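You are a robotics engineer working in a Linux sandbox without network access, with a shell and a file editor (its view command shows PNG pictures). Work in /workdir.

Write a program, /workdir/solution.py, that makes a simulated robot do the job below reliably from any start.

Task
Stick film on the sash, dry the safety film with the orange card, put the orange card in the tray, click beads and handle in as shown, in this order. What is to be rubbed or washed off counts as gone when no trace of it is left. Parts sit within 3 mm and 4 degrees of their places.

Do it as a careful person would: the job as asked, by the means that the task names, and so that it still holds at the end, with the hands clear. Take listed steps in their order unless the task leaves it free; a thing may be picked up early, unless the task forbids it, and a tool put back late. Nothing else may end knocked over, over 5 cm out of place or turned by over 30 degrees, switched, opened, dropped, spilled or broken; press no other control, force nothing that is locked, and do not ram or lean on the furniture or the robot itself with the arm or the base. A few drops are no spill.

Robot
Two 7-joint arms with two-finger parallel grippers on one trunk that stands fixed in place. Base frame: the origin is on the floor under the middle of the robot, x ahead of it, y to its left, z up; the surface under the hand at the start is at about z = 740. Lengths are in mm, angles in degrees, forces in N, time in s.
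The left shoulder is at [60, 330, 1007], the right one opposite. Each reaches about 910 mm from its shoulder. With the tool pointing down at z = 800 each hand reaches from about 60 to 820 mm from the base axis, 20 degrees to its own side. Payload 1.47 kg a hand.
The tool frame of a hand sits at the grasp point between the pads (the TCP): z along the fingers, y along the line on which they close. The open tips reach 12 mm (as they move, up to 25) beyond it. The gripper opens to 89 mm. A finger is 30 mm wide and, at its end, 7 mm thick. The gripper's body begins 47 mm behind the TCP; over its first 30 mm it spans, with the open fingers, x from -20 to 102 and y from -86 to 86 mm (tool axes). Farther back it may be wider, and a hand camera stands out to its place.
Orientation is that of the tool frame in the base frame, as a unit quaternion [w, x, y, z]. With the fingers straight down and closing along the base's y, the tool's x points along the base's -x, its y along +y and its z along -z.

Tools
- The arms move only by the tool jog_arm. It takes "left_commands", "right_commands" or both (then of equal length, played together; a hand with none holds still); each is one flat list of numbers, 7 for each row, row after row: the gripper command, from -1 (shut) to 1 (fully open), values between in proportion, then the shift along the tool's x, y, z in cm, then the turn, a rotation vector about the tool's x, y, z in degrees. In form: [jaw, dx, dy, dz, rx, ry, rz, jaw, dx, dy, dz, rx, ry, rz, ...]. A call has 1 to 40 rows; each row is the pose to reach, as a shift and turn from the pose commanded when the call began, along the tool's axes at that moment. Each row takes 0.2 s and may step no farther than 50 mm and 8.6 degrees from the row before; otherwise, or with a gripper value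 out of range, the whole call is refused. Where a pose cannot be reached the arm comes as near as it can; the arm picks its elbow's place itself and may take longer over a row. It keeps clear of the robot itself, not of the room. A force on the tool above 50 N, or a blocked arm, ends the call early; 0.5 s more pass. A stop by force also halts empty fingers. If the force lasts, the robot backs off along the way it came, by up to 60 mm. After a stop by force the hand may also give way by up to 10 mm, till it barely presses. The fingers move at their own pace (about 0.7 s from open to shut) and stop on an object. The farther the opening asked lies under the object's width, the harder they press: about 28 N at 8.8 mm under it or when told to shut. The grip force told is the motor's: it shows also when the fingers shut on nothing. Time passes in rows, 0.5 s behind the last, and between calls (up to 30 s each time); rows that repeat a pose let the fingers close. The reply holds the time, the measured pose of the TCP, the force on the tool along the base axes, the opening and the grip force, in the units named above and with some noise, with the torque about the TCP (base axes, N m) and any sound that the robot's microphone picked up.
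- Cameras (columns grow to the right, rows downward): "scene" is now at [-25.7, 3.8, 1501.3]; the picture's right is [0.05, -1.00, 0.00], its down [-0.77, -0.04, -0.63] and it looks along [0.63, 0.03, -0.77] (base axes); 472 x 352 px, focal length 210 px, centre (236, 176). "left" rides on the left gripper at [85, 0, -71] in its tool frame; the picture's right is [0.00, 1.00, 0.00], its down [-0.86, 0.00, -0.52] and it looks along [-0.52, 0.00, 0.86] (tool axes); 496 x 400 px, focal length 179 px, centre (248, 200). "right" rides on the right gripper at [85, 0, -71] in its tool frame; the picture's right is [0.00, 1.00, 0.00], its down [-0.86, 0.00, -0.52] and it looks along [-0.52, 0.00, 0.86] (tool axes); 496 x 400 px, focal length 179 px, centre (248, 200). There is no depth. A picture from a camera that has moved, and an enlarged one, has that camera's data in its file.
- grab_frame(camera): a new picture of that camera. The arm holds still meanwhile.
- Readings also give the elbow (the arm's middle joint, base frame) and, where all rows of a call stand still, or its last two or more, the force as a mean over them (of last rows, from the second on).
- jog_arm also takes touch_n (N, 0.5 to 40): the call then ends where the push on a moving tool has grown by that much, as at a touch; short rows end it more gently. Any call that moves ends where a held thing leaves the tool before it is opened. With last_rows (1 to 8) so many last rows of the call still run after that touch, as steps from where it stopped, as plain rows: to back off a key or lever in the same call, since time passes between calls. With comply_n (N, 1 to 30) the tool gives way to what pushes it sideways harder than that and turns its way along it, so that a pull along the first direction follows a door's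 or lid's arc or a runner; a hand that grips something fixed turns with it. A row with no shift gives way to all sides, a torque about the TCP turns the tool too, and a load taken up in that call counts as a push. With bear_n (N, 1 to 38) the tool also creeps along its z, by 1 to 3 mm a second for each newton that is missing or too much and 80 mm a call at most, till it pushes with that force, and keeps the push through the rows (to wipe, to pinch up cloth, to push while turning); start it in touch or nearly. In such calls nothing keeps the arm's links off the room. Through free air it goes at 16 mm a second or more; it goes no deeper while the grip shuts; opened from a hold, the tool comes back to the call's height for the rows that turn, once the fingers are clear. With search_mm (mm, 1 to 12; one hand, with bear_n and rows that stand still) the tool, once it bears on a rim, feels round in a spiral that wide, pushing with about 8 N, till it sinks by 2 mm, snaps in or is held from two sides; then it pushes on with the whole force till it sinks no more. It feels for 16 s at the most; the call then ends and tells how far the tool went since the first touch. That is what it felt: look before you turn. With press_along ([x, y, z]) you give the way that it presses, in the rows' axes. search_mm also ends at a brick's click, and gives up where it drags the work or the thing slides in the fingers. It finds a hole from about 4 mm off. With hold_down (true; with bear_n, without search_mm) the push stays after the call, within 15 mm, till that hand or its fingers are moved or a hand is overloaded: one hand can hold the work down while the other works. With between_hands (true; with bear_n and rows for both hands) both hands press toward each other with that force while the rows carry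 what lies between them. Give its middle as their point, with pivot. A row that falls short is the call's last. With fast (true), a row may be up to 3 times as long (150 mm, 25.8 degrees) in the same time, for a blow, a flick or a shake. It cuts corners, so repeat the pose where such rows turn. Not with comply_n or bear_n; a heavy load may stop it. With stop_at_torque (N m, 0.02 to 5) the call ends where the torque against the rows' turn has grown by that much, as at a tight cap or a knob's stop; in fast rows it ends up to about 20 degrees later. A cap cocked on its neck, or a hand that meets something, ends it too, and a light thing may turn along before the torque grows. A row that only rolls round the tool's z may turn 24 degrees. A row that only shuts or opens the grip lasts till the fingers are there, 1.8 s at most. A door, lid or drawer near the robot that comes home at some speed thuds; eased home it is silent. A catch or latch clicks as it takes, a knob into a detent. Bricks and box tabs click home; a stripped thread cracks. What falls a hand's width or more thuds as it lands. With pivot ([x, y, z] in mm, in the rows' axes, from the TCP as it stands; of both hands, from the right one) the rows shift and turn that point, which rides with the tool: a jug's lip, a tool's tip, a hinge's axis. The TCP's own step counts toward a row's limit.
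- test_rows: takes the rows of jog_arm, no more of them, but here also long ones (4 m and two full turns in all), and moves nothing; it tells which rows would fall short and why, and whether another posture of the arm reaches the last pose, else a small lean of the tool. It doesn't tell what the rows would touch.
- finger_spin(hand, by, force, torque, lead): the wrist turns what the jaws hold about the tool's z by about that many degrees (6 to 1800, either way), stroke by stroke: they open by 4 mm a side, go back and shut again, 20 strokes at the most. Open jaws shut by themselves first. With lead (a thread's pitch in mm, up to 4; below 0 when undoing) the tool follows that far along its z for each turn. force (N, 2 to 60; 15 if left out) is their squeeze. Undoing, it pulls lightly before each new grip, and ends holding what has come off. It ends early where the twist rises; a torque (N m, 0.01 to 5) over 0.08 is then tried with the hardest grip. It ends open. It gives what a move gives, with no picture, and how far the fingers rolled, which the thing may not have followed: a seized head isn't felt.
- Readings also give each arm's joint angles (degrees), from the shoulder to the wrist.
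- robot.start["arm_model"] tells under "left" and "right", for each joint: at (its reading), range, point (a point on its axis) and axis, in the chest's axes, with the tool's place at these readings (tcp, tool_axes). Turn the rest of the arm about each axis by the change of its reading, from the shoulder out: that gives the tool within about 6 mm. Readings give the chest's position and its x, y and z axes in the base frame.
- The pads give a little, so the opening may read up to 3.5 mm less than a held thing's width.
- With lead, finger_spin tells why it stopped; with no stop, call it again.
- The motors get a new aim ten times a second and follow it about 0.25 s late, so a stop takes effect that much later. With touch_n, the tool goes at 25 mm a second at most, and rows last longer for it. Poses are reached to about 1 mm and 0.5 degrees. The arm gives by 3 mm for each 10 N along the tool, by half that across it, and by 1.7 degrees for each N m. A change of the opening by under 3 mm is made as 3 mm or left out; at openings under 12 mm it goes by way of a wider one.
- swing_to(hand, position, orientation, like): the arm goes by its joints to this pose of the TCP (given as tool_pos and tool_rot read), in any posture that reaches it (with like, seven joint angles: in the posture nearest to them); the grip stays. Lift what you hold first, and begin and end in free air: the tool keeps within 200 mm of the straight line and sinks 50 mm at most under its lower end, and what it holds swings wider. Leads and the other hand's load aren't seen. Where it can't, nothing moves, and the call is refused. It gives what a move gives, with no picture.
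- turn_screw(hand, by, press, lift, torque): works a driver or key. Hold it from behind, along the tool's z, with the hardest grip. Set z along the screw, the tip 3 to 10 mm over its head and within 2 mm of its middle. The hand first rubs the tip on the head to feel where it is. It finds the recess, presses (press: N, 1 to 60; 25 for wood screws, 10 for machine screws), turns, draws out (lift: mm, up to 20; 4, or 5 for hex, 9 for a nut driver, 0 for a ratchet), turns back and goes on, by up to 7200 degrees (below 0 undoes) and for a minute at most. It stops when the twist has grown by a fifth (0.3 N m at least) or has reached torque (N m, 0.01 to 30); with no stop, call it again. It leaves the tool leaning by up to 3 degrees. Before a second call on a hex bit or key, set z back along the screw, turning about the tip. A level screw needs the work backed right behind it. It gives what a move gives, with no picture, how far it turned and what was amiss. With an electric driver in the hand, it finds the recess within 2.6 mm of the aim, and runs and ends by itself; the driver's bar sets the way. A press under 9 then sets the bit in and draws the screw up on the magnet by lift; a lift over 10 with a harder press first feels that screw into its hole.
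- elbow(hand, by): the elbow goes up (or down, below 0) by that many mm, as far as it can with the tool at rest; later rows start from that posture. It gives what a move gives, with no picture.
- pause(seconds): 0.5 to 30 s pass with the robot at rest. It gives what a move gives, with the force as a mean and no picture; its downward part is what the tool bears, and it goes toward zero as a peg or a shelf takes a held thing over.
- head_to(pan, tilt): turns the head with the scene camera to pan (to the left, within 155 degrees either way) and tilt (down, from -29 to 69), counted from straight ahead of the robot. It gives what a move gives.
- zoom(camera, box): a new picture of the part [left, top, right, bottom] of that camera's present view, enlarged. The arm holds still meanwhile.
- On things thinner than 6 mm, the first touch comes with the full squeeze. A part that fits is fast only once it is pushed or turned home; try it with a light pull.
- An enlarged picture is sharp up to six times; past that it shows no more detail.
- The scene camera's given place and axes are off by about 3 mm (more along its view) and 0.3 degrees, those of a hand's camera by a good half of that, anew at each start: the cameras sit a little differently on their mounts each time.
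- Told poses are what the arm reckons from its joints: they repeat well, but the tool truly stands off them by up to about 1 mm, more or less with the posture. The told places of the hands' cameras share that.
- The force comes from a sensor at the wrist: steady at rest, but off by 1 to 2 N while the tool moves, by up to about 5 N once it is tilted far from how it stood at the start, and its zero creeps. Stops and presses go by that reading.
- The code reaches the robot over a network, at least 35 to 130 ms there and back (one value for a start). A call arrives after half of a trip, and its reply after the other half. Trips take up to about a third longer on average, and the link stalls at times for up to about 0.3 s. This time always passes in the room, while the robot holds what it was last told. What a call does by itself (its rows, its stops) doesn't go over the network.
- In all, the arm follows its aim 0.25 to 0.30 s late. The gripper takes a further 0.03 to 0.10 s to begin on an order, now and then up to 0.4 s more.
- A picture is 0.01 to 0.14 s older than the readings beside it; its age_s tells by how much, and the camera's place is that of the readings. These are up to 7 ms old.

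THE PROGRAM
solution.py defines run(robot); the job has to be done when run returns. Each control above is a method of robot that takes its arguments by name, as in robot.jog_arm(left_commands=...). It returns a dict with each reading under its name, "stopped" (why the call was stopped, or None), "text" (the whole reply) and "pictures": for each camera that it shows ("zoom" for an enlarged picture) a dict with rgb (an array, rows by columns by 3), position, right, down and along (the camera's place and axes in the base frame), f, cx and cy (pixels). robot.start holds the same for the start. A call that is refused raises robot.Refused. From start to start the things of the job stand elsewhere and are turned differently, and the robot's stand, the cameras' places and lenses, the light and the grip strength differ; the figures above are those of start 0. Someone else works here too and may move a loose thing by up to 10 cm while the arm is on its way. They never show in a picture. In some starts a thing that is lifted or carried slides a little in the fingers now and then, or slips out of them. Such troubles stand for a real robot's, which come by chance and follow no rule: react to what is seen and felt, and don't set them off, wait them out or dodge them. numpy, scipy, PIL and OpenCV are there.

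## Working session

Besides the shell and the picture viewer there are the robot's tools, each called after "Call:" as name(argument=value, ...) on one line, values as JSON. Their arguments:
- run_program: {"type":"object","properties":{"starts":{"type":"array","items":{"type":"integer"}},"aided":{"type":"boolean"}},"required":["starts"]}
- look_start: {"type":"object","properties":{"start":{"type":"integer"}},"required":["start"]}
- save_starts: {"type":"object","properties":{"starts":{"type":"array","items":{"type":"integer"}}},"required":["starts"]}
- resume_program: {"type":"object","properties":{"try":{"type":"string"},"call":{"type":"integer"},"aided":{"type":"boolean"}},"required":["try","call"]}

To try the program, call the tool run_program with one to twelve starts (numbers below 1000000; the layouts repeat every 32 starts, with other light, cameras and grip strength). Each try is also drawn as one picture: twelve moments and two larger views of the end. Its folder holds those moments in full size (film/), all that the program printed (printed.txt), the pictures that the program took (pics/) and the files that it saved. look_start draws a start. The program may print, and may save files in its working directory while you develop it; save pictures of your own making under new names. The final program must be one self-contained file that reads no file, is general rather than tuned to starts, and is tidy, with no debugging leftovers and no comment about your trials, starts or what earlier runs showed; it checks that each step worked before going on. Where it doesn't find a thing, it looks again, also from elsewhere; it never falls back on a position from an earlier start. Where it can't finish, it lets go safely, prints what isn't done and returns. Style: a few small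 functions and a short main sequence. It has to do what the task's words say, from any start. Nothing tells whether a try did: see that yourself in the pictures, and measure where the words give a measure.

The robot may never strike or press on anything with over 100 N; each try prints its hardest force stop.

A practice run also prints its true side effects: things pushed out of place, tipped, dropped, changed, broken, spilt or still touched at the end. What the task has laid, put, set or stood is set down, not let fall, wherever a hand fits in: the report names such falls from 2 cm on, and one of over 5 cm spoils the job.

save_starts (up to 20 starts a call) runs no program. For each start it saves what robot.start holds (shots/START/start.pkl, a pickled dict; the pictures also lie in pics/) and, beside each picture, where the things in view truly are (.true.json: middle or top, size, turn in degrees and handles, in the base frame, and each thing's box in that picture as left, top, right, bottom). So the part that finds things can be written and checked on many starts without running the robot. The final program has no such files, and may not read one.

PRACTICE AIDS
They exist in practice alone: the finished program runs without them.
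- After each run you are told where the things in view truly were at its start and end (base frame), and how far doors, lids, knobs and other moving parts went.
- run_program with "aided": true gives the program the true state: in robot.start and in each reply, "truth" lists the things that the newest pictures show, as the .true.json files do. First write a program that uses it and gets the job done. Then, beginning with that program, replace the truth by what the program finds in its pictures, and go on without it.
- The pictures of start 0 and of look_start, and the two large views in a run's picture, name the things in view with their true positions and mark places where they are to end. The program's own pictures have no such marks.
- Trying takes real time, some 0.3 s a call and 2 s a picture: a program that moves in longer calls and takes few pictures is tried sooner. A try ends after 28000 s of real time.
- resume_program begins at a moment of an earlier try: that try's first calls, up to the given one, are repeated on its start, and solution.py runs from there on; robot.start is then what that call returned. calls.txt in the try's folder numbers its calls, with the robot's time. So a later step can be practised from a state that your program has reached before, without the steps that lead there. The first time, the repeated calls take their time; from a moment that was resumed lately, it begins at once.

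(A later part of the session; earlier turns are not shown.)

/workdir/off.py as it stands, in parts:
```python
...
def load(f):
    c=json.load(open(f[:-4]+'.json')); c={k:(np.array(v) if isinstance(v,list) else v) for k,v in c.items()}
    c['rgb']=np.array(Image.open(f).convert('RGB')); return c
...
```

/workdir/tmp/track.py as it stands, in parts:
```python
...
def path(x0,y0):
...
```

```bash
cd /workdir && sed -n 330,700p solution.py
```

```text
def grid(centre, half, z, step):
    x, y = np.meshgrid(*[np.arange(c - h, c + h, step) for c, h in zip(centre, half)], indexing='ij')
    return np.stack([x, y, np.full(x.shape, z)], -1)


def sash_grid(sash, half, z, step):
    return on(sash, 0, 0, 0) + grid((0, 0), half, z, step) @ rz(sash[2]).T


def match(picture, shape, centre, half, yaws, step, allowed):
    """Best score (0 to 1) and pose of one shape in an area. Every side has to show for a high score."""
    pad = int(max(np.hypot(*side[:, :2].T).max() for side in shape.sides) / step) + 2
    points = grid(centre, np.add(half, pad * step), shape.z, step / 2)
    smooth = cv2.GaussianBlur(sample(picture, shape.colour, points), (7, 7), 1.5)
    slope = np.nan_to_num(np.gradient(smooth[::2, ::2], step))
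    gx, gy = slope / (np.hypot(*slope) + .015)
    points = points[::2, ::2][pad:-pad, pad:-pad]
    (n, m), mask, best = points.shape[:2], allowed(points), (-1, None)
    for yaw in yaws:
        R, sides = rz(yaw)[:2, :2].T, []
        for side in shape.sides:
            side = side[::len(side) // 9 + 1]
            places = zip(np.rint(side[:, :2] @ R / step).astype(int) + pad, np.float32(side[:, 2:] @ R))
            sides.append(-sum(a * gx[i:i + n, j:j + m] + b * gy[i:i + n, j:j + m]
                              for (i, j), (a, b) in places) / len(side))
        score = (np.mean(sides, 0) + np.min(sides, 0)) / 2 * mask
        peak = np.unravel_index(np.argmax(score), score.shape)
        if score[peak] > best[0]:
            best = score[peak], vec(*points[peak][:2], yaw)
    return best


def search(picture, shapes, centre, half, yaws, step=2, least=.62, allowed=lambda points: 1):
    """Pose and shape of the best match in an area, or (None, None) if nothing there fits.
    Of two shapes that fit alike, the one with more sides wins."""
    (score, pose), shape = max(((match(picture, shape, centre, half, yaws, step, allowed), shape) for shape in shapes),
                               key=lambda found: found[0][0] + .03 * len(found[1].sides))
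    return (pose, shape) if score > least else (None, None)


def refine(picture, shape, pose, reaches=(3, 1.5), scaled=False):
    """Pull an outline onto the nearest edges. Gives its pose, its apparent size (if scaled)
    and the share of it that fits."""
    model, scale = np.vstack(shape.sides), 1
    share = np.concatenate([np.full(len(side), len(side) ** -.25) for side in shape.sides])
    for reach in reaches:
        R = rz(pose[2])[:, :2].T
        spokes, normals = scale * model[:, :2] @ R, model[:, 2:] @ R
        t = np.arange(-reach - 2, reach + 2.05, .1)
        outline = on(pose, 0, 0, shape.z) + spokes
        profiles = sample(picture, shape.colour, outline[:, None] + normals[:, None] * t[:, None])
        if shape.line:
            smooth = gaussian_filter1d(profiles, 3)
            edges = np.nan_to_num(smooth - np.maximum(np.roll(smooth, 12, 1), np.roll(smooth, -12, 1)))[:, 20:-20]
        else:
            edges = -np.nan_to_num(gaussian_filter1d(profiles, 6, order=1))[:, 20:-20]
        offsets, clear = t[20:-20][edges.argmax(1)], edges.max(1) > (.03 if shape.line else .003)
        A = np.c_[normals[:, :2], np.radians(np.cross(spokes, normals)[:, 2]), scaled * (spokes * normals).sum(1)]
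        misses = np.zeros(len(A))
        for _ in range(6):
            weights = share * clear / np.hypot(1, 4 * misses / reach)
            change = np.linalg.lstsq(A * weights[:, None], offsets * weights, rcond=1e-6)[0]
            misses = offsets - A @ change
        pose, scale = pose + change[:3], scale * (1 + change[3])
    return pose, scale, np.mean(clear & (np.abs(misses) < 1))


def find_sash(arm):
    """Rough pose of the sash, from the head camera."""
    for pan, tilt in ((0, 50), (-20, 45), (20, 55)):
        arm.call('head_to', pan=pan, tilt=tilt)
        picture = arm.call('grab_frame', camera='scene')['pictures']['scene']
        pose, _ = search(picture, [FRAME], (600, -50), (200, 300), range(-21, 22, 3), step=3)
        if pose is not None:
            return pose
    raise Failed('the sash is not to be seen')


def measure_sash(arm, rough):
    """Look at the sash from two sides. That gives its pose and how the camera sits off its mount."""
    equations, values, yaws = [], [], []
    for yaw, height in ((0, 240), (-90 * arm.side, 290)):
        picture = arm.look_down(on(rough, 0, 0, RIM), height, (135, 165), yaw)
        pose, _ = search(picture, [FRAME], rough, (30, 30), rough[2] + np.arange(-4, 5), step=3)
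        check(pose is not None, 'the sash is not where it was seen')
        pose, scale, _ = refine(picture, FRAME, pose, (6, 3, 1.5), scaled=True)
        equations.append(np.c_[np.eye(3, 2), -arm.R])
        values += [*picture['position'] + (on(pose, 0, 0, RIM) - picture['position']) / scale - RIM * UP]
        yaws.append(pose[2])
        rough = pose
    solution = np.linalg.lstsq(np.vstack(equations), values, rcond=None)[0]
    arm.sash, arm.camera_shift = vec(*solution[:2], np.mean(yaws)), arm.camera_shift + solution[2:]


def survey(arm, name, shapes, yaws, ignore=()):
    """Rough pose of a thing on this arm's side of the sash, looked for from one place after another.
    Faint matches and unusual shapes count only in a second round."""
    def allowed(points):
        x, y, _ = np.moveaxis((points - on(arm.sash, 0, 0, 0)) @ rz(arm.sash[2]), -1, 0)
        sash = (np.abs(x) < 125) & (np.abs(y) < 155)
        leaflet, stores = (x > 290) & (np.abs(y) < 240), (x > 240) & (np.abs(y) > 420)
        free = ~(sash | leaflet | stores) & (x > -240) & (np.abs(arm.side * y - 225) < 375)
        for pose in ignore:
            free &= np.linalg.norm(points[..., :2] - pose[:2], axis=-1) > 25
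        return free

    for wanted, least in (([shape for shape in shapes if shape.usual], .7), (shapes, .62)):
        for x, y in ((-40, 300), (110, 270), (-130, 130), (-100, 440), (100, 440), (100, 80), (200, 330)):
            spot = on(arm.sash, x, y * arm.side, TABLE + 10)
            picture = arm.look_down(spot, 410, (230, 280))
            pose, shape = search(picture, wanted, spot, (230, 280), yaws, least=least, allowed=allowed)
            if pose is not None:
                return pose, shape
    raise Failed(f'the {name} is not to be seen')


def sash_view(arm):
    """Log brightness of the sash from above, on a millimetre grid in its own frame."""
    picture = arm.look_down(on(arm.sash, 0, 0, RIM), 380, (140, 170))
    points = sash_grid(arm.sash, (100, 128), RIM + 8, 1)
    return cv2.GaussianBlur(np.nan_to_num(sample(picture, WHITE, points)), (7, 7), 1.2)


def fallen_part(arm):
    """Pose of a long thing on the sash that was not there before, or None."""
    view, near = sash_view(arm), np.ones((5, 5))
    view -= np.median(view - arm.bare_sash)
    change = np.maximum(view - cv2.dilate(arm.bare_sash, near), cv2.erode(arm.bare_sash, near) - view) > .22
    labels = change * cv2.connectedComponents(cv2.dilate(np.uint8(change), np.ones((25, 25))))[1]
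    counts = np.bincount(labels.ravel(), change.ravel())
    if counts.max() < 150:
        return None
    dx, dy, x, y = cv2.fitLine(np.float32(np.argwhere(labels == counts.argmax())), cv2.DIST_L2, 0, .01, .01).ravel()
    return vec(*on(arm.sash, x - 100, y - 128, 0)[:2], arm.sash[2] + np.degrees(np.arctan2(dy, dx)))


def inspect(arm, name, shape, rough, half):
    """Exact pose of a thing, from close above its rough pose."""
    picture = arm.look_down(on(rough, 0, 0, shape.z), 230, half)
    pose, _ = search(picture, [shape], rough, (30, 30), rough[2] + np.arange(-6, 7))
    check(pose is not None, f'the {name} is no longer where it was seen')
    return refine(picture, shape, pose)[0], picture


# ---------------------------------------------------------------- film

def film_grip(pose, z, pitch=40, offset=(0, 0, 0)):
    """Tool pose that holds the turned-up near left corner of a film lying at a pose and height."""
    tip = on(pose, -39.6, 69, z + 14.1) + rz(pose[2]) @ offset
    R = rz(pose[2]) @ ry(pitch - 90) @ down(90)
    return tip - TIP * R[:, 2], R


def find_film(arm):
    rough, _ = survey(arm, 'film', [LINER], range(-30, 31, 2))
    liner, picture = inspect(arm, 'film', LINER, rough, (105, 130))
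    return refine(picture, FILM, vec(*on(liner, -16, 0, 0)[:2], liner[2]), (1.5, 1))[0]


def peel_film(arm):
    """Pinch the overhanging corner of the film and ease it off its liner. The arm starts with its wrist
    bent upward, so that the elbow stays clear of the trunk on the way to the sash."""
    film = find_film(arm)
    p, R = film_grip(film, LINER_TOP, offset=(-2, 0, -20))
    arm.grip(36)
    arm.swing(p - 50 * R[:, 2] + 80 * UP, R, like=vec(0, 0, 0, 150, 0, -30, 90))
    arm.go(p - 35 * R[:, 2], R)
    arm.go(p, R, step=10)
    arm.go(*film_grip(film, LINER_TOP), step=5)
    arm.go(*film_grip(film, LINER_TOP))
    arm.grip(0)
    check(arm.holds(1, .85), 'the film is not between the fingers')
    check(not arm.jog(arm.p + 30 * UP, arm.R, 40, comply_n=1.5)['stopped'], 'the film does not come off its liner')
    arm.go(*film_grip(film, LINER_TOP, offset=(0, -50, 110)), step=6)
    arm.go(*film_grip(film, LINER_TOP, 15, (5, -82, 186)), step=15)
    check(arm.holds(1, .85), 'the film slipped out of the fingers')


def unroll_film(arm, place, first_pitch):
    """Roll the hanging film out on the glass from right to left."""
    arm.go(*film_grip(place, GLASS, first_pitch, (10, -110, 200)), step=15)
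    for angle, pitch in ((65, 15), (50, 15), (35, 20), (20, 28), (8, 36)):
        sin, cos = np.sin(np.radians(angle)), np.cos(np.radians(angle))
        offset = (10 * sin, -170 * (1 - cos) - 12 * sin, 170 * sin)
        arm.go(*film_grip(place, GLASS, max(pitch, first_pitch), offset), step=8)
    arm.go(*film_grip(place, GLASS + 16), step=8)
    arm.feel(*film_grip(place, GLASS + 7), force=2)


def film_covers_pane(picture, sash):
    """Tell whether no edge of the film lies across the far rim, and none of the dark pane is bare
    outside the corner that the left hand holds."""
    rim = cv2.blur(sample(picture, WHITE, sash_grid(sash, (86, 92), RIM, .5))[-23:], (25, 1))
    streaks = np.ptp(rim, axis=0)
    pane = cv2.blur(sample(picture, WHITE, sash_grid(sash, (55, 85), GLASS, 1)), (9, 9))
    pane[:38, 115:] = np.nan
    return streaks.max() - np.median(streaks) < .03 and np.nanmin(pane) > np.median(rim) - .95


def film_offset(arm):
    """Pose of the laid film from its place on the sash, by its far and right edges; NaN if it lies badly.
    The camera has to be above FILM_VIEW, where a wave does not seem to shift the right edge."""
    picture = arm.picture(on(arm.sash, 15, -10, GLASS), (95, 130))
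    sash = refine(picture, FRAME_CORNER, arm.sash, (5, 3, 1.5))[0]
    film, _, fit = refine(picture, LAID_FILM, sash + (-2, 2, 0), (8, 3, 1.5))
    return film - sash if fit > .6 and film_covers_pane(picture, sash) else np.full(3, np.nan)


def align_film(left, right, offset):
    """Slide the wet film about by its corner until all of it will fall inside the recess, and tell whether
    it will. The film clings and then slips, so a move that it has not followed is not asked for twice."""
    lag = np.zeros(3)
    for limit in np.linspace(.8, 1.5, 7):
        x, y, yaw = offset
        if np.isnan(x):
            break
        if max(1.7 * yaw - x, y + 1.2 * abs(yaw)) < limit and max(abs(x - .15) + 1.7 * abs(yaw), -y) < 2.3:
            return True
        p = left.p - (x - 1.5 * yaw - .4, y + .8, 0) - lag / 2
        left.jog(p, left.R, 2)
        lag += (p - left.p) * (1, 1, 0)
        offset = film_offset(right)
    return False


def press_film(arm, x, y):
    """Press a spot of the film onto the glass, and leave the fingertips on it. Tells whether it lies flat there."""
    spot = on(arm.sash, x, y, GLASS)
    level = arm.touch(spot, arm.lean(spot, down(arm.sash[2])))
    arm.press(7, rows=6)
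    return arm.p[2] < level + 4


def lay_film(left, right):
    """Lay the film in the recess and press its middle down. If it cannot be brought square and flat,
    peel it back steeply, so that the sash stays down, and lay it again with a better aim or another pitch."""
    place = vec(*on(left.sash, -.2, -1.9, 0)[:2], left.sash[2] - .4)
    for k, pitch in enumerate((15, 15, 30, 45) * 5):
        if k:
            right.park()
            left.go(*film_grip(place, GLASS + 7, 20, (8, -112, 112)), step=4)
            check(left.holds(1, .85), 'the film slipped out of the fingers')
        unroll_film(left, place, pitch)
        right.look_from(on(right.sash, *FILM_VIEW, GLASS), 250)
        offset = film_offset(right)
        if align_film(left, right, offset) and press_film(right, 47, 12):
            return
        place -= np.clip(np.nan_to_num(offset + (0, 1, 0)), -2, 2) * (.5, .8, 0)
    raise Failed('the film will not lie square in the recess')


def stick_film(left, right):
    """The right hand sticks the right half of the film down, from the middle outward so that no wave is shut in,
    and holds it hard, with a slight pull, so that it cannot turn while the left hand lets go. Only then
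    does the left half lie flat, and can be stuck too."""
    if left.opening == 0:
        for y in (-30, -73):
            press_film(right, 47, y)
        right.press(20, (-3.5, -3, 0), hold_down=True)
        left.grip(12)
        left.go(left.p - 50 * left.R[:, 2], step=5)
        left.rise(940)
        left.go(left.p + (0, max(0, right.sash[1] + 250 - left.p[1]), 0))
        left.park()
    for x, y in ((47, 35), (47, 73), (-45, 73), (-45, -73)):
        check(press_film(right, x, y), 'the film does not lie flat')
    right.look_from(on(right.sash, *FILM_VIEW, GLASS), 250)
    check(np.hypot(*film_offset(right)[:2]) < 3, 'the film is not in its place')
    right.park()


# ---------------------------------------------------------------- card

def take_card(arm):
    if arm.holds(CARD_WIDTH):
        return
    rough, _ = survey(arm, 'card holder', [HOLDER], range(-30, 31, 2))
    card, _ = inspect(arm, 'card', CARD, rough, (50, 85))
    p, R = on(card, 0, 0, CARD_TOP - 3), rz(card[2]) @ ry(5) @ down(90)
    arm.grip(30)
    arm.swing(p - 110 * R[:, 2], R)
    arm.go(p - 35 * R[:, 2], R)
    check(not arm.feel(p, R), 'the fingers met something on their way to the card')
    arm.take('card', CARD_WIDTH)
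    arm.picked_at = p, R
    arm.go(p - 110 * R[:, 2], R, step=15)


def wipe(arm, force):
    """Draw the card's edge over the whole film in overlapping strokes. To reach a far sash,
    the card leans more, and then turns a little."""
    for lean, yaw in [(lean, 0) for lean in range(25, 40)] + [(40, yaw) for yaw in range(25)]:
        R, y = rz(arm.sash[2] + yaw) @ rx(-lean) @ down(0), yaw / 2 - 90
        start = on(arm.sash, 15, y, GLASS)
        if arm.inward(start - (WRIST + CARD_EDGE) * R[:, 2])[1] < REACH:
            break
    arm.swing(start + 100 * UP - CARD_EDGE * R[:, 2] + (0, 60, 0), R)
    for x in (15, -15):
        p = on(arm.sash, x, y, GLASS) - CARD_EDGE * R[:, 2]
        arm.go(p - 40 * R[:, 2], R)
        check(arm.feel(p + 15 * R[:, 2], R) and arm.holds(CARD_WIDTH), 'the card did not meet the film')
        arm.press(force, rz(arm.sash[2]) @ vec(0, 170 - yaw / 2, 0), rows=22)
        arm.go(arm.p + 30 * UP)
    arm.rise(960)


def wet_area(arm):
    """Area of the pale patches of water on the film, leaving out the glare of the lamp."""
    picture = arm.look_down(on(arm.sash, 0, 0, GLASS), 260, (85, 115))
    blue = sample(picture, (0, 0, 1), sash_grid(arm.sash, (54, 82), GLASS, .5))
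    glare = cv2.dilate(np.uint8(blue > np.log(200)), np.ones((11, 11)))
    return cv2.erode(np.uint8(blue > np.nanmedian(blue) + .12) & ~glare, np.ones((3, 3))).sum() / 4


def dry_film(arm):
    take_card(arm)
    for force in (6, 10, 14):
        wipe(arm, force)
        if wet_area(arm) < 5:
            return
    raise Failed('the film is still wet')


def stow_card(arm):
    """Stand the card's edge in the tray and let its top down on the lower finger. The card comes in
    along its own length, so that it lands on the same spot even if it has slid in the fingers."""
    def slanted(pitch):
        return rz(tray[2]) @ rx(pitch - 90) @ down(0)

    take_card(arm)
    tray, _ = survey(arm, 'tray', [TRAY], range(-90, 90, 3))
    tray, _ = inspect(arm, 'tray', TRAY, tray, (110, 110))
    R = slanted(42)
    p = on(tray, 0, -45, TABLE + 4) - CARD_EDGE * R[:, 2]
    arm.swing(p + 120 * UP, R)
    arm.go(p + 45 * UP, R)
    seen, _ = search(arm.picture(on(tray, 0, 0, TRAY.z), (90, 90)), [TRAY], tray, (20, 20), tray[2] + np.arange(-8, 9))
    check(seen is not None and np.abs(seen - tray).max() < 7.5, 'the tray is no longer where it was seen')
    arm.go(p - 45 * R[:, 2], R)
    check(arm.feel(p + 12 * R[:, 2], R, force=2), 'the card did not meet the tray')
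    arm.grip(26)
    for pitch, y, height in ((50, 5, 17), (60, 18, 10), (65, 28, 7), (65, 36, 7)):
        R = slanted(pitch)
        arm.go(on(tray, 0, y, TABLE + 4 + height) + R @ vec(0, 13, -22), R, step=4)
    picture = arm.look_down(on(tray, 0, 0, TRAY.z), 230, (110, 110))
    card, _ = search(picture, [LAID_CARD], tray, (35, 35), range(0, 180, 3))
    check(card is not None, 'the card does not lie in the tray')
    arm.park()


# ---------------------------------------------------------------- picking parts off the table

def grasp_pose(arm, part, level, flip):
    """Tool pose that grips a part at its origin, with the fingertips down to a level."""
    R = arm.lean(on(part, 0, 0, level), down(part[2] + flip))
    raised = 15 * abs(R[2, 0]) + 17 * abs(R[2, 1])
    return on(part, 0, 0, level + raised) + R[:, 2] * (raised - 4) / R[2, 2] * (1, 1, 0) - TIP * R[:, 2], R


def easiest_grasp(arm, part, level, flips=(0, 180)):
    return min((grasp_pose(arm, part, level, flip) for flip in flips), key=lambda pose: awkwardness(arm, *pose))


def flip_of(part, R):
    """Yaw of a hand that is lined up with a part, counted from the part: 0 or 180."""
    return 180 * (rz(part[2])[:, 0] @ R[:, 0] < 0)


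def awkwardness(arm, p, R):
```

```bash
cd /workdir && sed -n 700,1030p solution.py
```

```text
def awkwardness(arm, p, R):
    """Cost of a tool pose: the arm's posture, and whether the camera comes near the leaflet or the wall."""
    x, y, _ = (p + R @ CAMERA - on(arm.sash, 0, 0, 0)) @ rz(arm.sash[2])
    return arm.posture(p, R)[0] + 300 * ((x > 190 and y > -320) or y < -600)


def hover(arm, lies, part, lie):
    """Bring the open hand over a part, looking again until the part is seen right below it.
    Gives its pose, its lie and the tool pose that grips it, or None if it is not there."""
    arm.grip(60)
    for _ in range(4):
        p, R = easiest_grasp(arm, part, lie.level, lie.flips)
        arm.swing(p - 130 * R[:, 2], R)
        arm.go(p - 65 * R[:, 2], R)
        half = np.abs(np.vstack(lie.sides)[:, :2] @ rz(part[2])[:2, :2].T).max(0) + 25
        picture = arm.picture(on(part, 0, 0, lie.z), half)
        seen, lie = search(picture, lies, part, (20, 20), part[2] + np.arange(-8, 9), step=1)
        if seen is None:
            break
        before, part = part, refine(picture, lie, seen)[0]
        if np.abs(part - before).max() < 6 and flip_of(part, R) in lie.flips:
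            return part, lie, *grasp_pose(arm, part, lie.level, flip_of(part, R))
    return None


def drag(arm, part, lie, R, shift, room=False):
    """Slide a part over the table under the shut fingertips. If there is room behind the part
    and it is to go crosswise, hook the fingertips behind it instead."""
    spot, across = on(part, np.vstack(lie.sides)[:, 0].mean(), 0, lie.z), rz(part[2])[:, 1]
    if room and abs(shift @ across) > .7 * np.linalg.norm(shift):
        back = -26 * np.sign(shift @ across) * across
        spot, shift = vec(*(spot + back)[:2], TABLE), shift - back / 2
        R = arm.lean(spot, down(part[2] + flip_of(part, R)))
    else:
        spot += np.clip(50 * R[2, 1], -5, 5) * R[:, 1]
    arm.touch(spot, R)
    arm.press(3, shift, rows=8 + np.linalg.norm(shift) // 10)


def nearer(arm, part):
    """Shift that brings a far part toward the shoulder, round the corner of the jig."""
    x, y, _ = (on(part, 0, 0, 0) - on(arm.sash, 0, 0, 0)) @ rz(arm.sash[2])
    if x > 130 and y > -260:
        return rz(arm.sash[2]) @ vec(0, -280 - y, 0)
    way, distance = arm.inward(on(part, 0, 0, 0))
    return (distance - REACH + 10) * way


def descend(arm, p, R):
    """Lower the open fingers to a pose. If one of them lands on something before that, stop just
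    above it and give the level direction away from that finger; else give a zero vector."""
    unloaded = arm.reading('torque')
    if not arm.feel(p, R) or arm.p[2] < p[2] + 2.5:
        return np.zeros(3)
    arm.press(10, rows=4)
    force, torque = arm.reading('contact_force'), 1000 * (arm.reading('torque') - unloaded)
    arm.press(1, rows=4)
    arm.go(arm.p + 3 * UP)
    across = R[:, 1] * (1, 1, 0)
    return -np.sign((torque - np.cross(TIP * R[:, 2], force)) @ np.cross(across, UP)) * across


def pick(arm, name, lies, yaws):
    """Find a part, drag it clear if need be, and lift it. Gives the pose and the way it lay in."""
    empty = []
    for _ in range(6):
        part, lie = survey(arm, name, lies, yaws, empty)
        found = hover(arm, lies, part, lie)
        if found is None:
            empty.append(part)
            continue
        part, lie, p, R = found
        if abs(R[2, 1]) > .12:
            drag(arm, part, lie, R, nearer(arm, part), room=True)
            continue
        arm.grip(lie.width + 9)
        arm.go(p - 45 * R[:, 2], R)
        away = descend(arm, p, R)
        if away.any():
            drag(arm, part, lie, R, 22 * away)
            continue
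        arm.take(name, lie.width)
        arm.picked_at = arm.p, arm.R
        arm.rise()
        return part, lie
    raise Failed(f'there is no way to grip the {name}')


def set_down(arm, p, R):
    """Lower what the hand holds toward a tool pose until it rests level there, and let go."""
    arm.swing(p - (p[2] - 920) / R[2, 2] * R[:, 2], R)
    arm.feel(p + 10 * R[:, 2], R)
    arm.press(14, rows=16)
    arm.grip(arm.gap + 12)
    arm.rise()


def clear_sash(arm):
    """Note how the sash looks before a part is fetched. At a later try, take what has fallen on it
    since back to the table, going by feel as its height is not known."""
    if arm.bare_sash is None or arm.picked_at is None:
        arm.bare_sash = sash_view(arm)
        return
    for along, opening in ((0, 32), (0, 24), (25, 32), (-25, 24), (0, 32)):
        part = fallen_part(arm)
        if part is None:
            return
        spot = on(part, along, 0, GLASS + 1)
        p, R = easiest_grasp(arm, vec(*spot[:2], part[2]), spot[2])
        arm.grip(opening)
        arm.swing(p + 120 * UP, R)
        arm.go(p + 55 * UP, R)
        away = descend(arm, p, R)
        arm.grip(0)
        if arm.holds(16, 8) and not arm.is_fast():
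            set_down(arm, *arm.picked_at)
        else:
            arm.grip(32)
            arm.go(p + 55 * UP)
            arm.touch(spot + 8 * UP, R)
            arm.press(3, 20 * away)
    check(fallen_part(arm) is None, 'a part lies loose on the sash')


def brightness(arm, point):
    """Mean log brightness round a point."""
    return np.nanmean(sample(arm.picture(point, (40, 40)), WHITE, grid(point[:2], (13, 13), point[2], 1)))


def turn_upright(left, right, part, lie, reach, hold):
    """The left hand takes the picked part by the end that lies `reach` from its origin and rolls its
    underside down; the right hand takes it back in the tool pose `hold`, given from that origin."""
    def roll(angle):
        for step in np.linspace(0, angle, abs(angle) // 90 + 1):
            left.go(p, R @ rz(step))

    def withdraw():
        left.grip(44)
        left.go(p - 70 * R[:, 2])
        left.park()

    middle, axes = vec(max(470, right.sash[0] - 120), right.sash[1] - 270, 930), rz(-90)
    spin = axes @ rz(-part[2])
    given = middle + spin @ (right.picked_at[0] - on(part, 0, 0, (TABLE + lie.z + 1) / 2)), spin @ right.picked_at[1]
    right.swing(*given)
    right.go(*given)
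    p, R = middle - (reach - 25 + TIP) * axes[:, 0], axes @ ry(90)
    left.grip(50)
    left.swing(p - 90 * R[:, 2] + 30 * UP, R)
    left.go(p - 40 * R[:, 2], R)
    if not left.feel(p, R):
        left.grip(0)
    if not left.loaded:
        withdraw()
        raise Failed('the left hand missed the part')
    left.picked_at = vec(*p[:2], TABLE + 30), axes @ ry(125)
    right.grip(50)
    right.go(right.p + 35 * UP)
    top = middle + axes @ hold[0], axes @ hold[1]
    right.go(top[0] + 35 * UP, top[1])
    tops = []
    for angle in lie.rolls:
        roll(angle)
        tops.append(brightness(right, middle + 9 * UP))
    if tops[0] > tops[-1]:
        roll(lie.rolls[0])
    check(left.loaded, 'the part slipped out of the left hand')
    right.go(*top, step=15)
    right.go(*top)
    right.grip(0)
    check(right.loaded, 'the right hand missed the part')
    withdraw()


def push_home(arm, **options):
    """Push the held part in, and ease off so that no finger drags it out again while opening.
    If it has clicked or stands a light pull, and does not pop out, let go of it and tell so."""
    for force in (26, 34):
        if not arm.clicked:
            arm.press(force, **options)
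    arm.press(4)
    arm.clicked = arm.clicked or arm.is_fast()
    if arm.clicked:
        arm.grip(arm.gap + 8)
    if not arm.clicked:
        arm.grip(0)
        return False
    arm.rise()
    arm.bare_sash = None
    return True


# ---------------------------------------------------------------- beads

def bead_grip(bead, lean, depth):
    """Tool pose that holds a bead standing on the glass, with the fingertips `depth` below its top."""
    R = rz(bead[2]) @ lean
    return on(bead, 0, 0, GLASS + BEAD_HEIGHT - depth + 15 * abs(R[2, 0])) - TIP * R[:, 2], R


def lean_along(arm, slot):
    """The least lean of the hand along a bead that brings its slot within reach."""
    centre, along = on(slot, 0, 0, GLASS), rz(slot[2])[:, 0]
    near = np.sign(arm.inward(centre)[0] @ along)
    angle = next((angle for angle in range(20) if arm.inward(
        centre + near * along * (WRIST + 40) * np.sin(np.radians(angle)))[1] < REACH + 5), 20)
    return ry(near * angle) @ down(0)


def regrip(arm, p, R):
    """Let the bead stand on the glass by itself, and take it again."""
    arm.grip(BEAD_WIDTH + 4)
    arm.go(p, R)
    arm.take('bead', BEAD_WIDTH)


def seat_bead(arm, slot, inner, lean):
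    """Stand the bead slantwise in the recess, where it has room, and turn it so that the walls
    centre it. Take it higher up, to clear the frame, slide it against its side wall and push it home."""
    slantwise = arm.sash + (0, 0, slot[2] - arm.sash[2] + 25)
    p, R = bead_grip(slantwise, lean, DEEP)
    arm.swing(p + 100 * UP, R)
    arm.go(p + 30 * UP, R)
    check(arm.feel(p - 8 * UP, R) and arm.holds(BEAD_WIDTH), 'the bead did not meet the glass')
    regrip(arm, p, R)
    beside = vec(*on(slot, 0, 14 * inner, 0)[:2], slot[2])
    arm.go(*bead_grip(beside, lean, DEEP - 2.5), step=4)
    arm.clicked = False
    for depth, beyond in ((4.5, 2.5), (3, 5)):
        regrip(arm, *bead_grip(beside, lean, depth))
        arm.feel(*bead_grip(vec(*on(slot, 0, -beyond * inner, 0)[:2], slot[2]), lean, depth - 1), force=3 * beyond)
        arm.feel(arm.p - 8 * UP)
        if push_home(arm):
            return
        arm.go(*bead_grip(beside, lean, depth - 1), step=4)
    regrip(arm, *bead_grip(beside, lean, DEEP))
    raise Failed('the bead did not click in')


def fit_bead(left, right, length, x, y, yaw, inner):
    """Fit a bead at (x, y, yaw) on the sash; `inner` is the side of it that faces the glass."""
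    slot = vec(*on(right.sash, x, y, 0)[:2], right.sash[2] + yaw)
    clear_sash(right)
    part, lie = pick(right, 'bead', BEADS[length], range(0, 180, 2))
    part[2] += flip_of(part, right.R)
    lean = lean_along(right, slot)
    hold = bead_grip((0, 0, 0), lean, DEEP)[0] - (GLASS + BEAD_HEIGHT / 2) * UP, lean
    turn_upright(left, right, part, lie, length / 2, hold)
    seat_bead(right, slot, inner, lean)


# ---------------------------------------------------------------- handle

def fit_handle(left, right):
    """Grip the handle by its hub and push it onto the spindle, with the lever to the left."""
    clear_sash(right)
    for _ in range(4):
        handle, lie = pick(right, 'handle', HANDLE, range(0, 360, 4))
        p, R = right.picked_at
        if lie is not HANDLE[0]:
            turn_upright(left, right, handle, lie, 95, ((TIP - 6) * UP, down(0)))
            R = down(-90)
        elif R[2, 2] < -np.cos(np.radians(5)):
            break
        set_down(right, on(right.sash, -30, -330, p[2]), R)
    spin = rz(right.sash[2] - 90 - handle[2])
    p, R = on(right.sash, *SPINDLE, SPINDLE_TOP) + spin @ (p - on(handle, 0, 0, TABLE)), spin @ R
    right.swing(p + 90 * UP, R)
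    right.go(p + 8 * UP, R)
    right.go(p + 8 * UP, R)
    right.clicked = False
    check(right.feel(p - 16 * UP, R) and right.holds(HUB), 'the handle did not meet the spindle')
    check(push_home(right, **({'search_mm': 5} if right.p[2] > p[2] - 4 else {})), 'the handle did not click in')


# ---------------------------------------------------------------- the job

def locate_sash(left, right):
    right.park()
    left.park()
    measure_sash(right, find_sash(right))
    right.park()
    measure_sash(left, right.sash)


def free_hands(arms):
    """Put back what the hands hold, and take them out of the way."""
    for arm in arms:
        try:
            if arm.loaded:
                set_down(arm, *arm.picked_at)
            arm.grip(max(arm.opening, arm.gap + 8))
            arm.park()
        except Failed as trouble:
            print(f'While freeing the {arm.hand} hand: {trouble}.')


def attempt(left, right, tries, step):
    """Try a step until it works, and tell whether it did. Between tries only the card is kept in hand."""
    for _ in range(tries):
        try:
            step()
            return True
        except Failed as trouble:
            print(f'At {left.readings["time_s"]:.0f} s: {trouble}.')
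        free_hands([right] if left.holds(CARD_WIDTH, 1.5) else [right, left])
    free_hands([right, left])
    return False


def run(robot):
    readings = dict(robot.start)
    left, right = Arm(robot, 'left', readings), Arm(robot, 'right', readings)
    steps = [('finding the sash', 3, lambda: locate_sash(left, right)),
             ('peeling the film', 3, lambda: peel_film(left)),
             ('laying the film', 1, lambda: lay_film(left, right)),
             ('sticking the film', 2, lambda: stick_film(left, right)),
             ('drying the film', 4, lambda: dry_film(left)),
             ('putting the card in the tray', 4, lambda: stow_card(left)),
             ('the far long bead', 6, lambda: fit_bead(left, right, LONG, 64.5, 0, -90, -1)),
             ('the near long bead', 6, lambda: fit_bead(left, right, LONG, -64.5, 0, -90, 1)),
             ('the left short bead', 6, lambda: fit_bead(left, right, SHORT, 0, 94.5, 0, -1)),
             ('the right short bead', 6, lambda: fit_bead(left, right, SHORT, 0, -94.5, 0, 1)),
             ('the handle', 6, lambda: fit_handle(left, right))]
    for k, (_, tries, step) in enumerate(steps):
        if not attempt(left, right, tries, step):
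            print('Not done:', ', '.join(name for name, _, _ in steps[k:]))
            return
    right.park()
    print('Done.')
```

View /workdir/runs/127_start356/film.png

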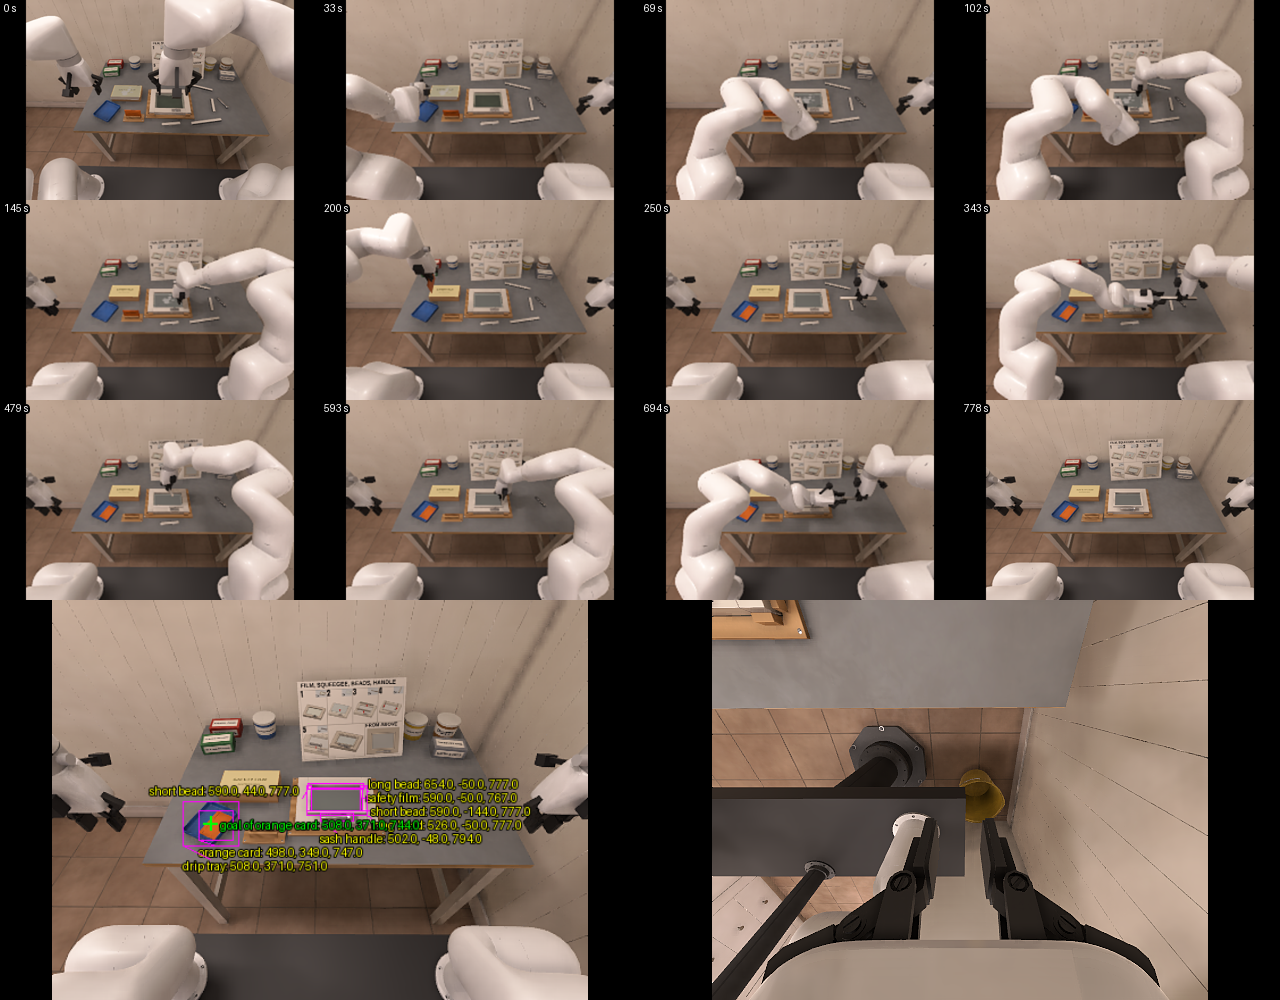

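```bash
cd /workdir && sed -n 1,5p runs/127_start356/calls.txt | cut -c1-200; grep -n "zoom\|bear_n" runs/127_start356/calls.txt | cut -c1-160 | sed -n 1,45p; ls runs/127_start356/pics | head -60; for d in runs/127_*; do echo $d; cat $d/printed.txt; echo; done
```

```text
1 3.2 s swing_to
2 6.7 s swing_to
3 7.7 s head_to
4 7.8 s grab_frame
5 9.7 s swing_to
7:7 10.6 s zoom
10:10 14.5 s zoom
14:14 19.8 s zoom
17:17 23.7 s zoom
20:20 26.8 s zoom
23:23 29.5 s zoom
44:44 71.3 s zoom
98:98 149.0 s zoom
102:102 154.5 s zoom
105:105 156.8 s zoom
127:127 196.5 s zoom
130:130 200.4 s zoom
133:133 202.8 s zoom
138:138 208.1 s zoom
150:150 222.0 s zoom
156:156 227.8 s zoom
159:159 231.7 s zoom
163:163 237.2 s zoom
182:182 266.6 s zoom
185:185 272.7 s zoom
212:212 310.1 s zoom
215:215 314.0 s zoom
218:218 316.8 s zoom
222:222 322.9 s zoom
241:241 351.1 s zoom
244:244 357.3 s zoom
272:272 400.8 s zoom
275:275 403.2 s zoom
279:279 407.5 s zoom
293:293 427.2 s zoom
296:296 429.6 s zoom
300:300 434.8 s zoom
319:319 461.2 s zoom
322:322 467.4 s zoom
347:347 503.2 s zoom
350:350 505.6 s zoom
353:353 508.2 s zoom
356:356 511.7 s zoom
360:360 517.6 s zoom
379:379 547.6 s zoom
382:382 553.8 s zoom
410:410 598.3 s zoom
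413:413 602.2 s zoom
417:417 606.7 s zoom
432:432 625.2 s zoom
000_left.json
000_left.png
000_right.json
000_right.png
000_scene.json
000_scene.png
005_scene.json
005_scene.png
008_zoom.json
008_zoom.png
012_zoom.json
012_zoom.png
017_zoom.json
017_zoom.png
020_zoom.json
020_zoom.png
024_zoom.json
024_zoom.png
027_zoom.json
027_zoom.png
055_zoom.json
055_zoom.png
121_zoom.json
121_zoom.png
126_zoom.json
126_zoom.png
129_zoom.json
129_zoom.png
155_zoom.json
155_zoom.png
158_zoom.json
158_zoom.png
162_zoom.json
162_zoom.png
167_zoom.json
167_zoom.png
180_zoom.json
180_zoom.png
187_zoom.json
187_zoom.png
190_zoom.json
190_zoom.png
195_zoom.json
195_zoom.png
216_zoom.json
216_zoom.png
219_zoom.json
219_zoom.png
249_zoom.json
249_zoom.png
252_zoom.json
252_zoom.png
255_zoom.json
255_zoom.png
259_zoom.json
259_zoom.png
280_zoom.json
280_zoom.png
283_zoom.json
283_zoom.png
runs/127_start352
Done.

runs/127_start354
Done.

runs/127_start356
At 418 s: stopped (right hand): the held thing left the tool; the commanded pose is now the measured one.
At 614 s: stopped in row 1 (right hand): the held thing left the tool; the commanded pose is now the measured one.
At 641 s: stopped (right hand): the held thing left the tool; the commanded pose is now the measured one.
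At 733 s: stopped in row 1 (right hand): the held thing left the tool; the commanded pose is now the measured one.
Done.

runs/127_start357
At 533 s: stopped (right hand): the held thing left the tool; the commanded pose is now the measured one.
At 638 s: stopped in row 4 (right hand): the held thing left the tool; the commanded pose is now the measured one.
At 737 s: the handle is not between the fingers.
Done.

runs/127_start358
At 261 s: the bead is not between the fingers.
Done.

runs/127_start360
Done.

runs/127_start362
Done.

runs/127_start363
At 541 s: stopped (right hand): the held thing left the tool; the commanded pose is now the measured one.
At 568 s: stopped (right hand): the held thing left the tool; the commanded pose is now the measured one.
Done.

runs/127_start364
Done.

runs/127_start367
Done.

runs/127_start368
Done.

runs/127_start369
Done.
```

```bash
cd /workdir && cat > tmp/postwipe.py <<'EOF'
import glob, json, os, re
import numpy as np, cv2
tiles=[]
for d in sorted(glob.glob('runs/127_start*')):
    found=[]
    for j in sorted(glob.glob(d+'/pics/*_zoom.json'), key=lambda s:int(os.path.basename(s).split('_')[0])):
        c=json.load(open(j))
        pos=c.get('position') or c.get('pos')
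        if pos is None:
            print(c.keys()); raise SystemExit
        if abs(pos[2]-(766.5+260))<6 and abs(pos[1]+50)<130:
            found.append((j,pos))
    print(d,[(os.path.basename(j),np.round(p).tolist()) for j,p in found])
    if found:
        im=cv2.imread(found[-1][0][:-5]+'.png')
        im=cv2.resize(im,(480,360),interpolation=cv2.INTER_AREA)
        cv2.putText(im,d[-3:],(5,22),0,.7,(0,0,255),2)
        tiles.append(im)
while len(tiles)%4: tiles.append(np.zeros_like(tiles[0]))
cv2.imwrite('tmp/postwipe127.png',np.vstack([np.hstack(tiles[i:i+4]) for i in range(0,len(tiles),4)]))
EOF
python3 tmp/postwipe.py
```

```text
runs/127_start352 [('185_zoom.json', [588.0, -101.0, 1026.0])]
runs/127_start354 [('155_zoom.json', [588.0, 2.0, 1027.0])]
runs/127_start356 [('155_zoom.json', [591.0, -53.0, 1026.0])]
runs/127_start357 [('184_zoom.json', [539.0, -52.0, 1026.0])]
runs/127_start358 [('156_zoom.json', [588.0, 1.0, 1025.0])]
runs/127_start360 [('184_zoom.json', [642.0, -100.0, 1027.0])]
runs/127_start362 [('155_zoom.json', [589.0, -154.0, 1026.0])]
runs/127_start363 [('155_zoom.json', [540.0, -101.0, 1026.0])]
runs/127_start364 [('185_zoom.json', [591.0, -52.0, 1026.0])]
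runs/127_start367 [('154_zoom.json', [641.0, -149.0, 1026.0])]
runs/127_start368 [('156_zoom.json', [638.0, -102.0, 1026.0])]
runs/127_start369 [('156_zoom.json', [641.0, -99.0, 1027.0])]
```

View /workdir/tmp/postwipe127.png

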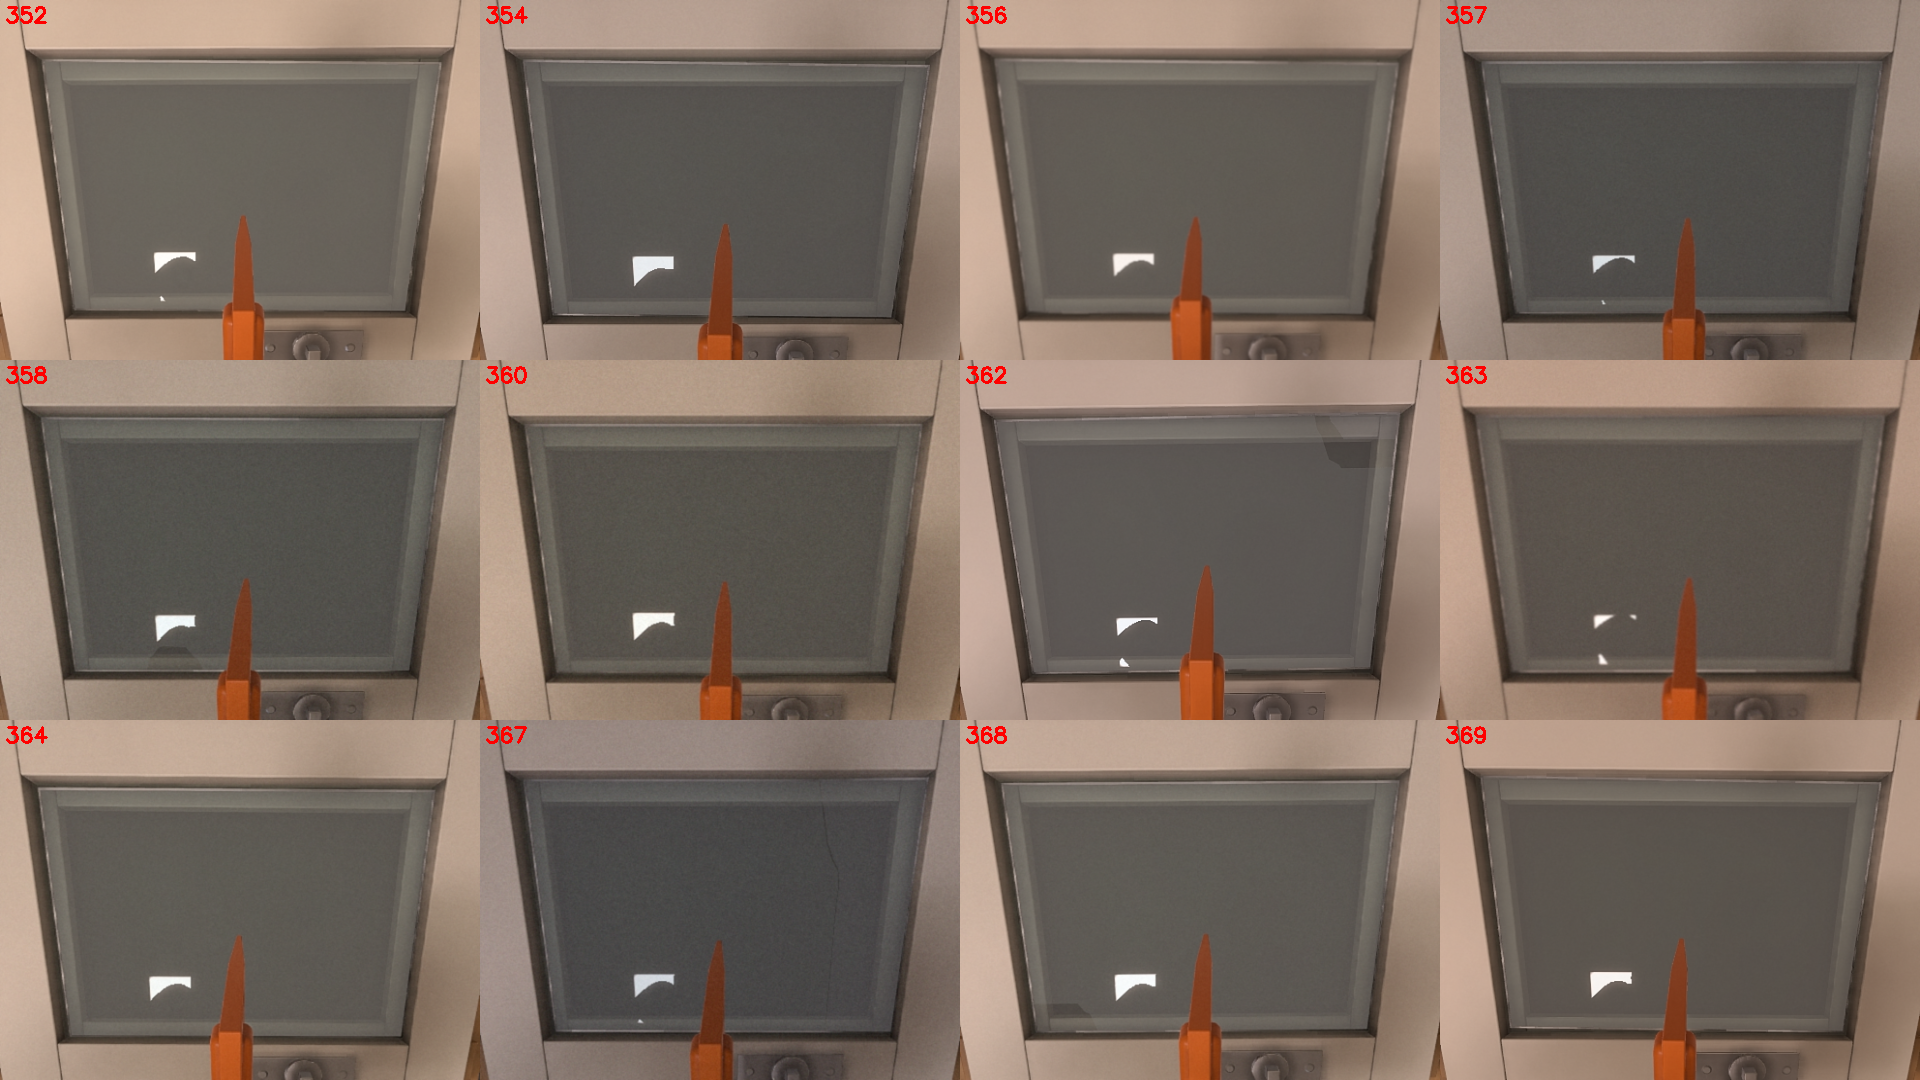

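```bash
cd /workdir && python3 - <<'EOF'
import cv2, numpy as np
fs=['runs/127_start367/pics/154_zoom.png','runs/127_start362/pics/155_zoom.png','runs/127_start358/pics/156_zoom.png','runs/127_start368/pics/156_zoom.png']
t=[]
for f in fs:
    im=cv2.imread(f); print(im.shape)
    im=cv2.resize(im,(900,660),interpolation=cv2.INTER_CUBIC)
    im=np.clip((im.astype(float)-45)*3,0,255).astype(np.uint8)
    cv2.putText(im,f[14:17],(5,25),0,.8,(0,0,255),2)
    t.append(im)
cv2.imwrite('tmp/marks127.png',np.vstack([np.hstack(t[:2]),np.hstack(t[2:])]))
EOF
ls runs/127_start367/pics | grep png | tr '\n' ' '; ls runs/127_start367/film
```

```text
(400, 496, 3)
(400, 496, 3)
(400, 496, 3)
(400, 496, 3)
000_left.png 000_right.png 000_scene.png 005_scene.png 008_zoom.png 012_zoom.png 017_zoom.png 021_zoom.png 024_zoom.png 028_zoom.png 056_zoom.png 121_zoom.png 125_zoom.png 128_zoom.png 154_zoom.png 158_zoom.png 161_zoom.png 166_zoom.png 179_zoom.png 186_zoom.png 189_zoom.png 193_zoom.png 214_zoom.png 218_zoom.png 250_zoom.png 253_zoom.png 258_zoom.png 278_zoom.png 281_zoom.png 313_zoom.png 316_zoom.png 320_zoom.png 340_zoom.png 343_zoom.png 372_zoom.png 375_zoom.png 379_zoom.png 390_zoom.png 394_zoom.png 414_zoom.png 417_zoom.png 448_zoom.png 451_zoom.png 455_zoom.png 00_0s.png
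01_22s.png
02_62s.png
03_85s.png
04_111s.png
05_160s.png
06_205s.png
07_290s.png
08_359s.png
09_446s.png
10_610s.png
11_649s.png
```

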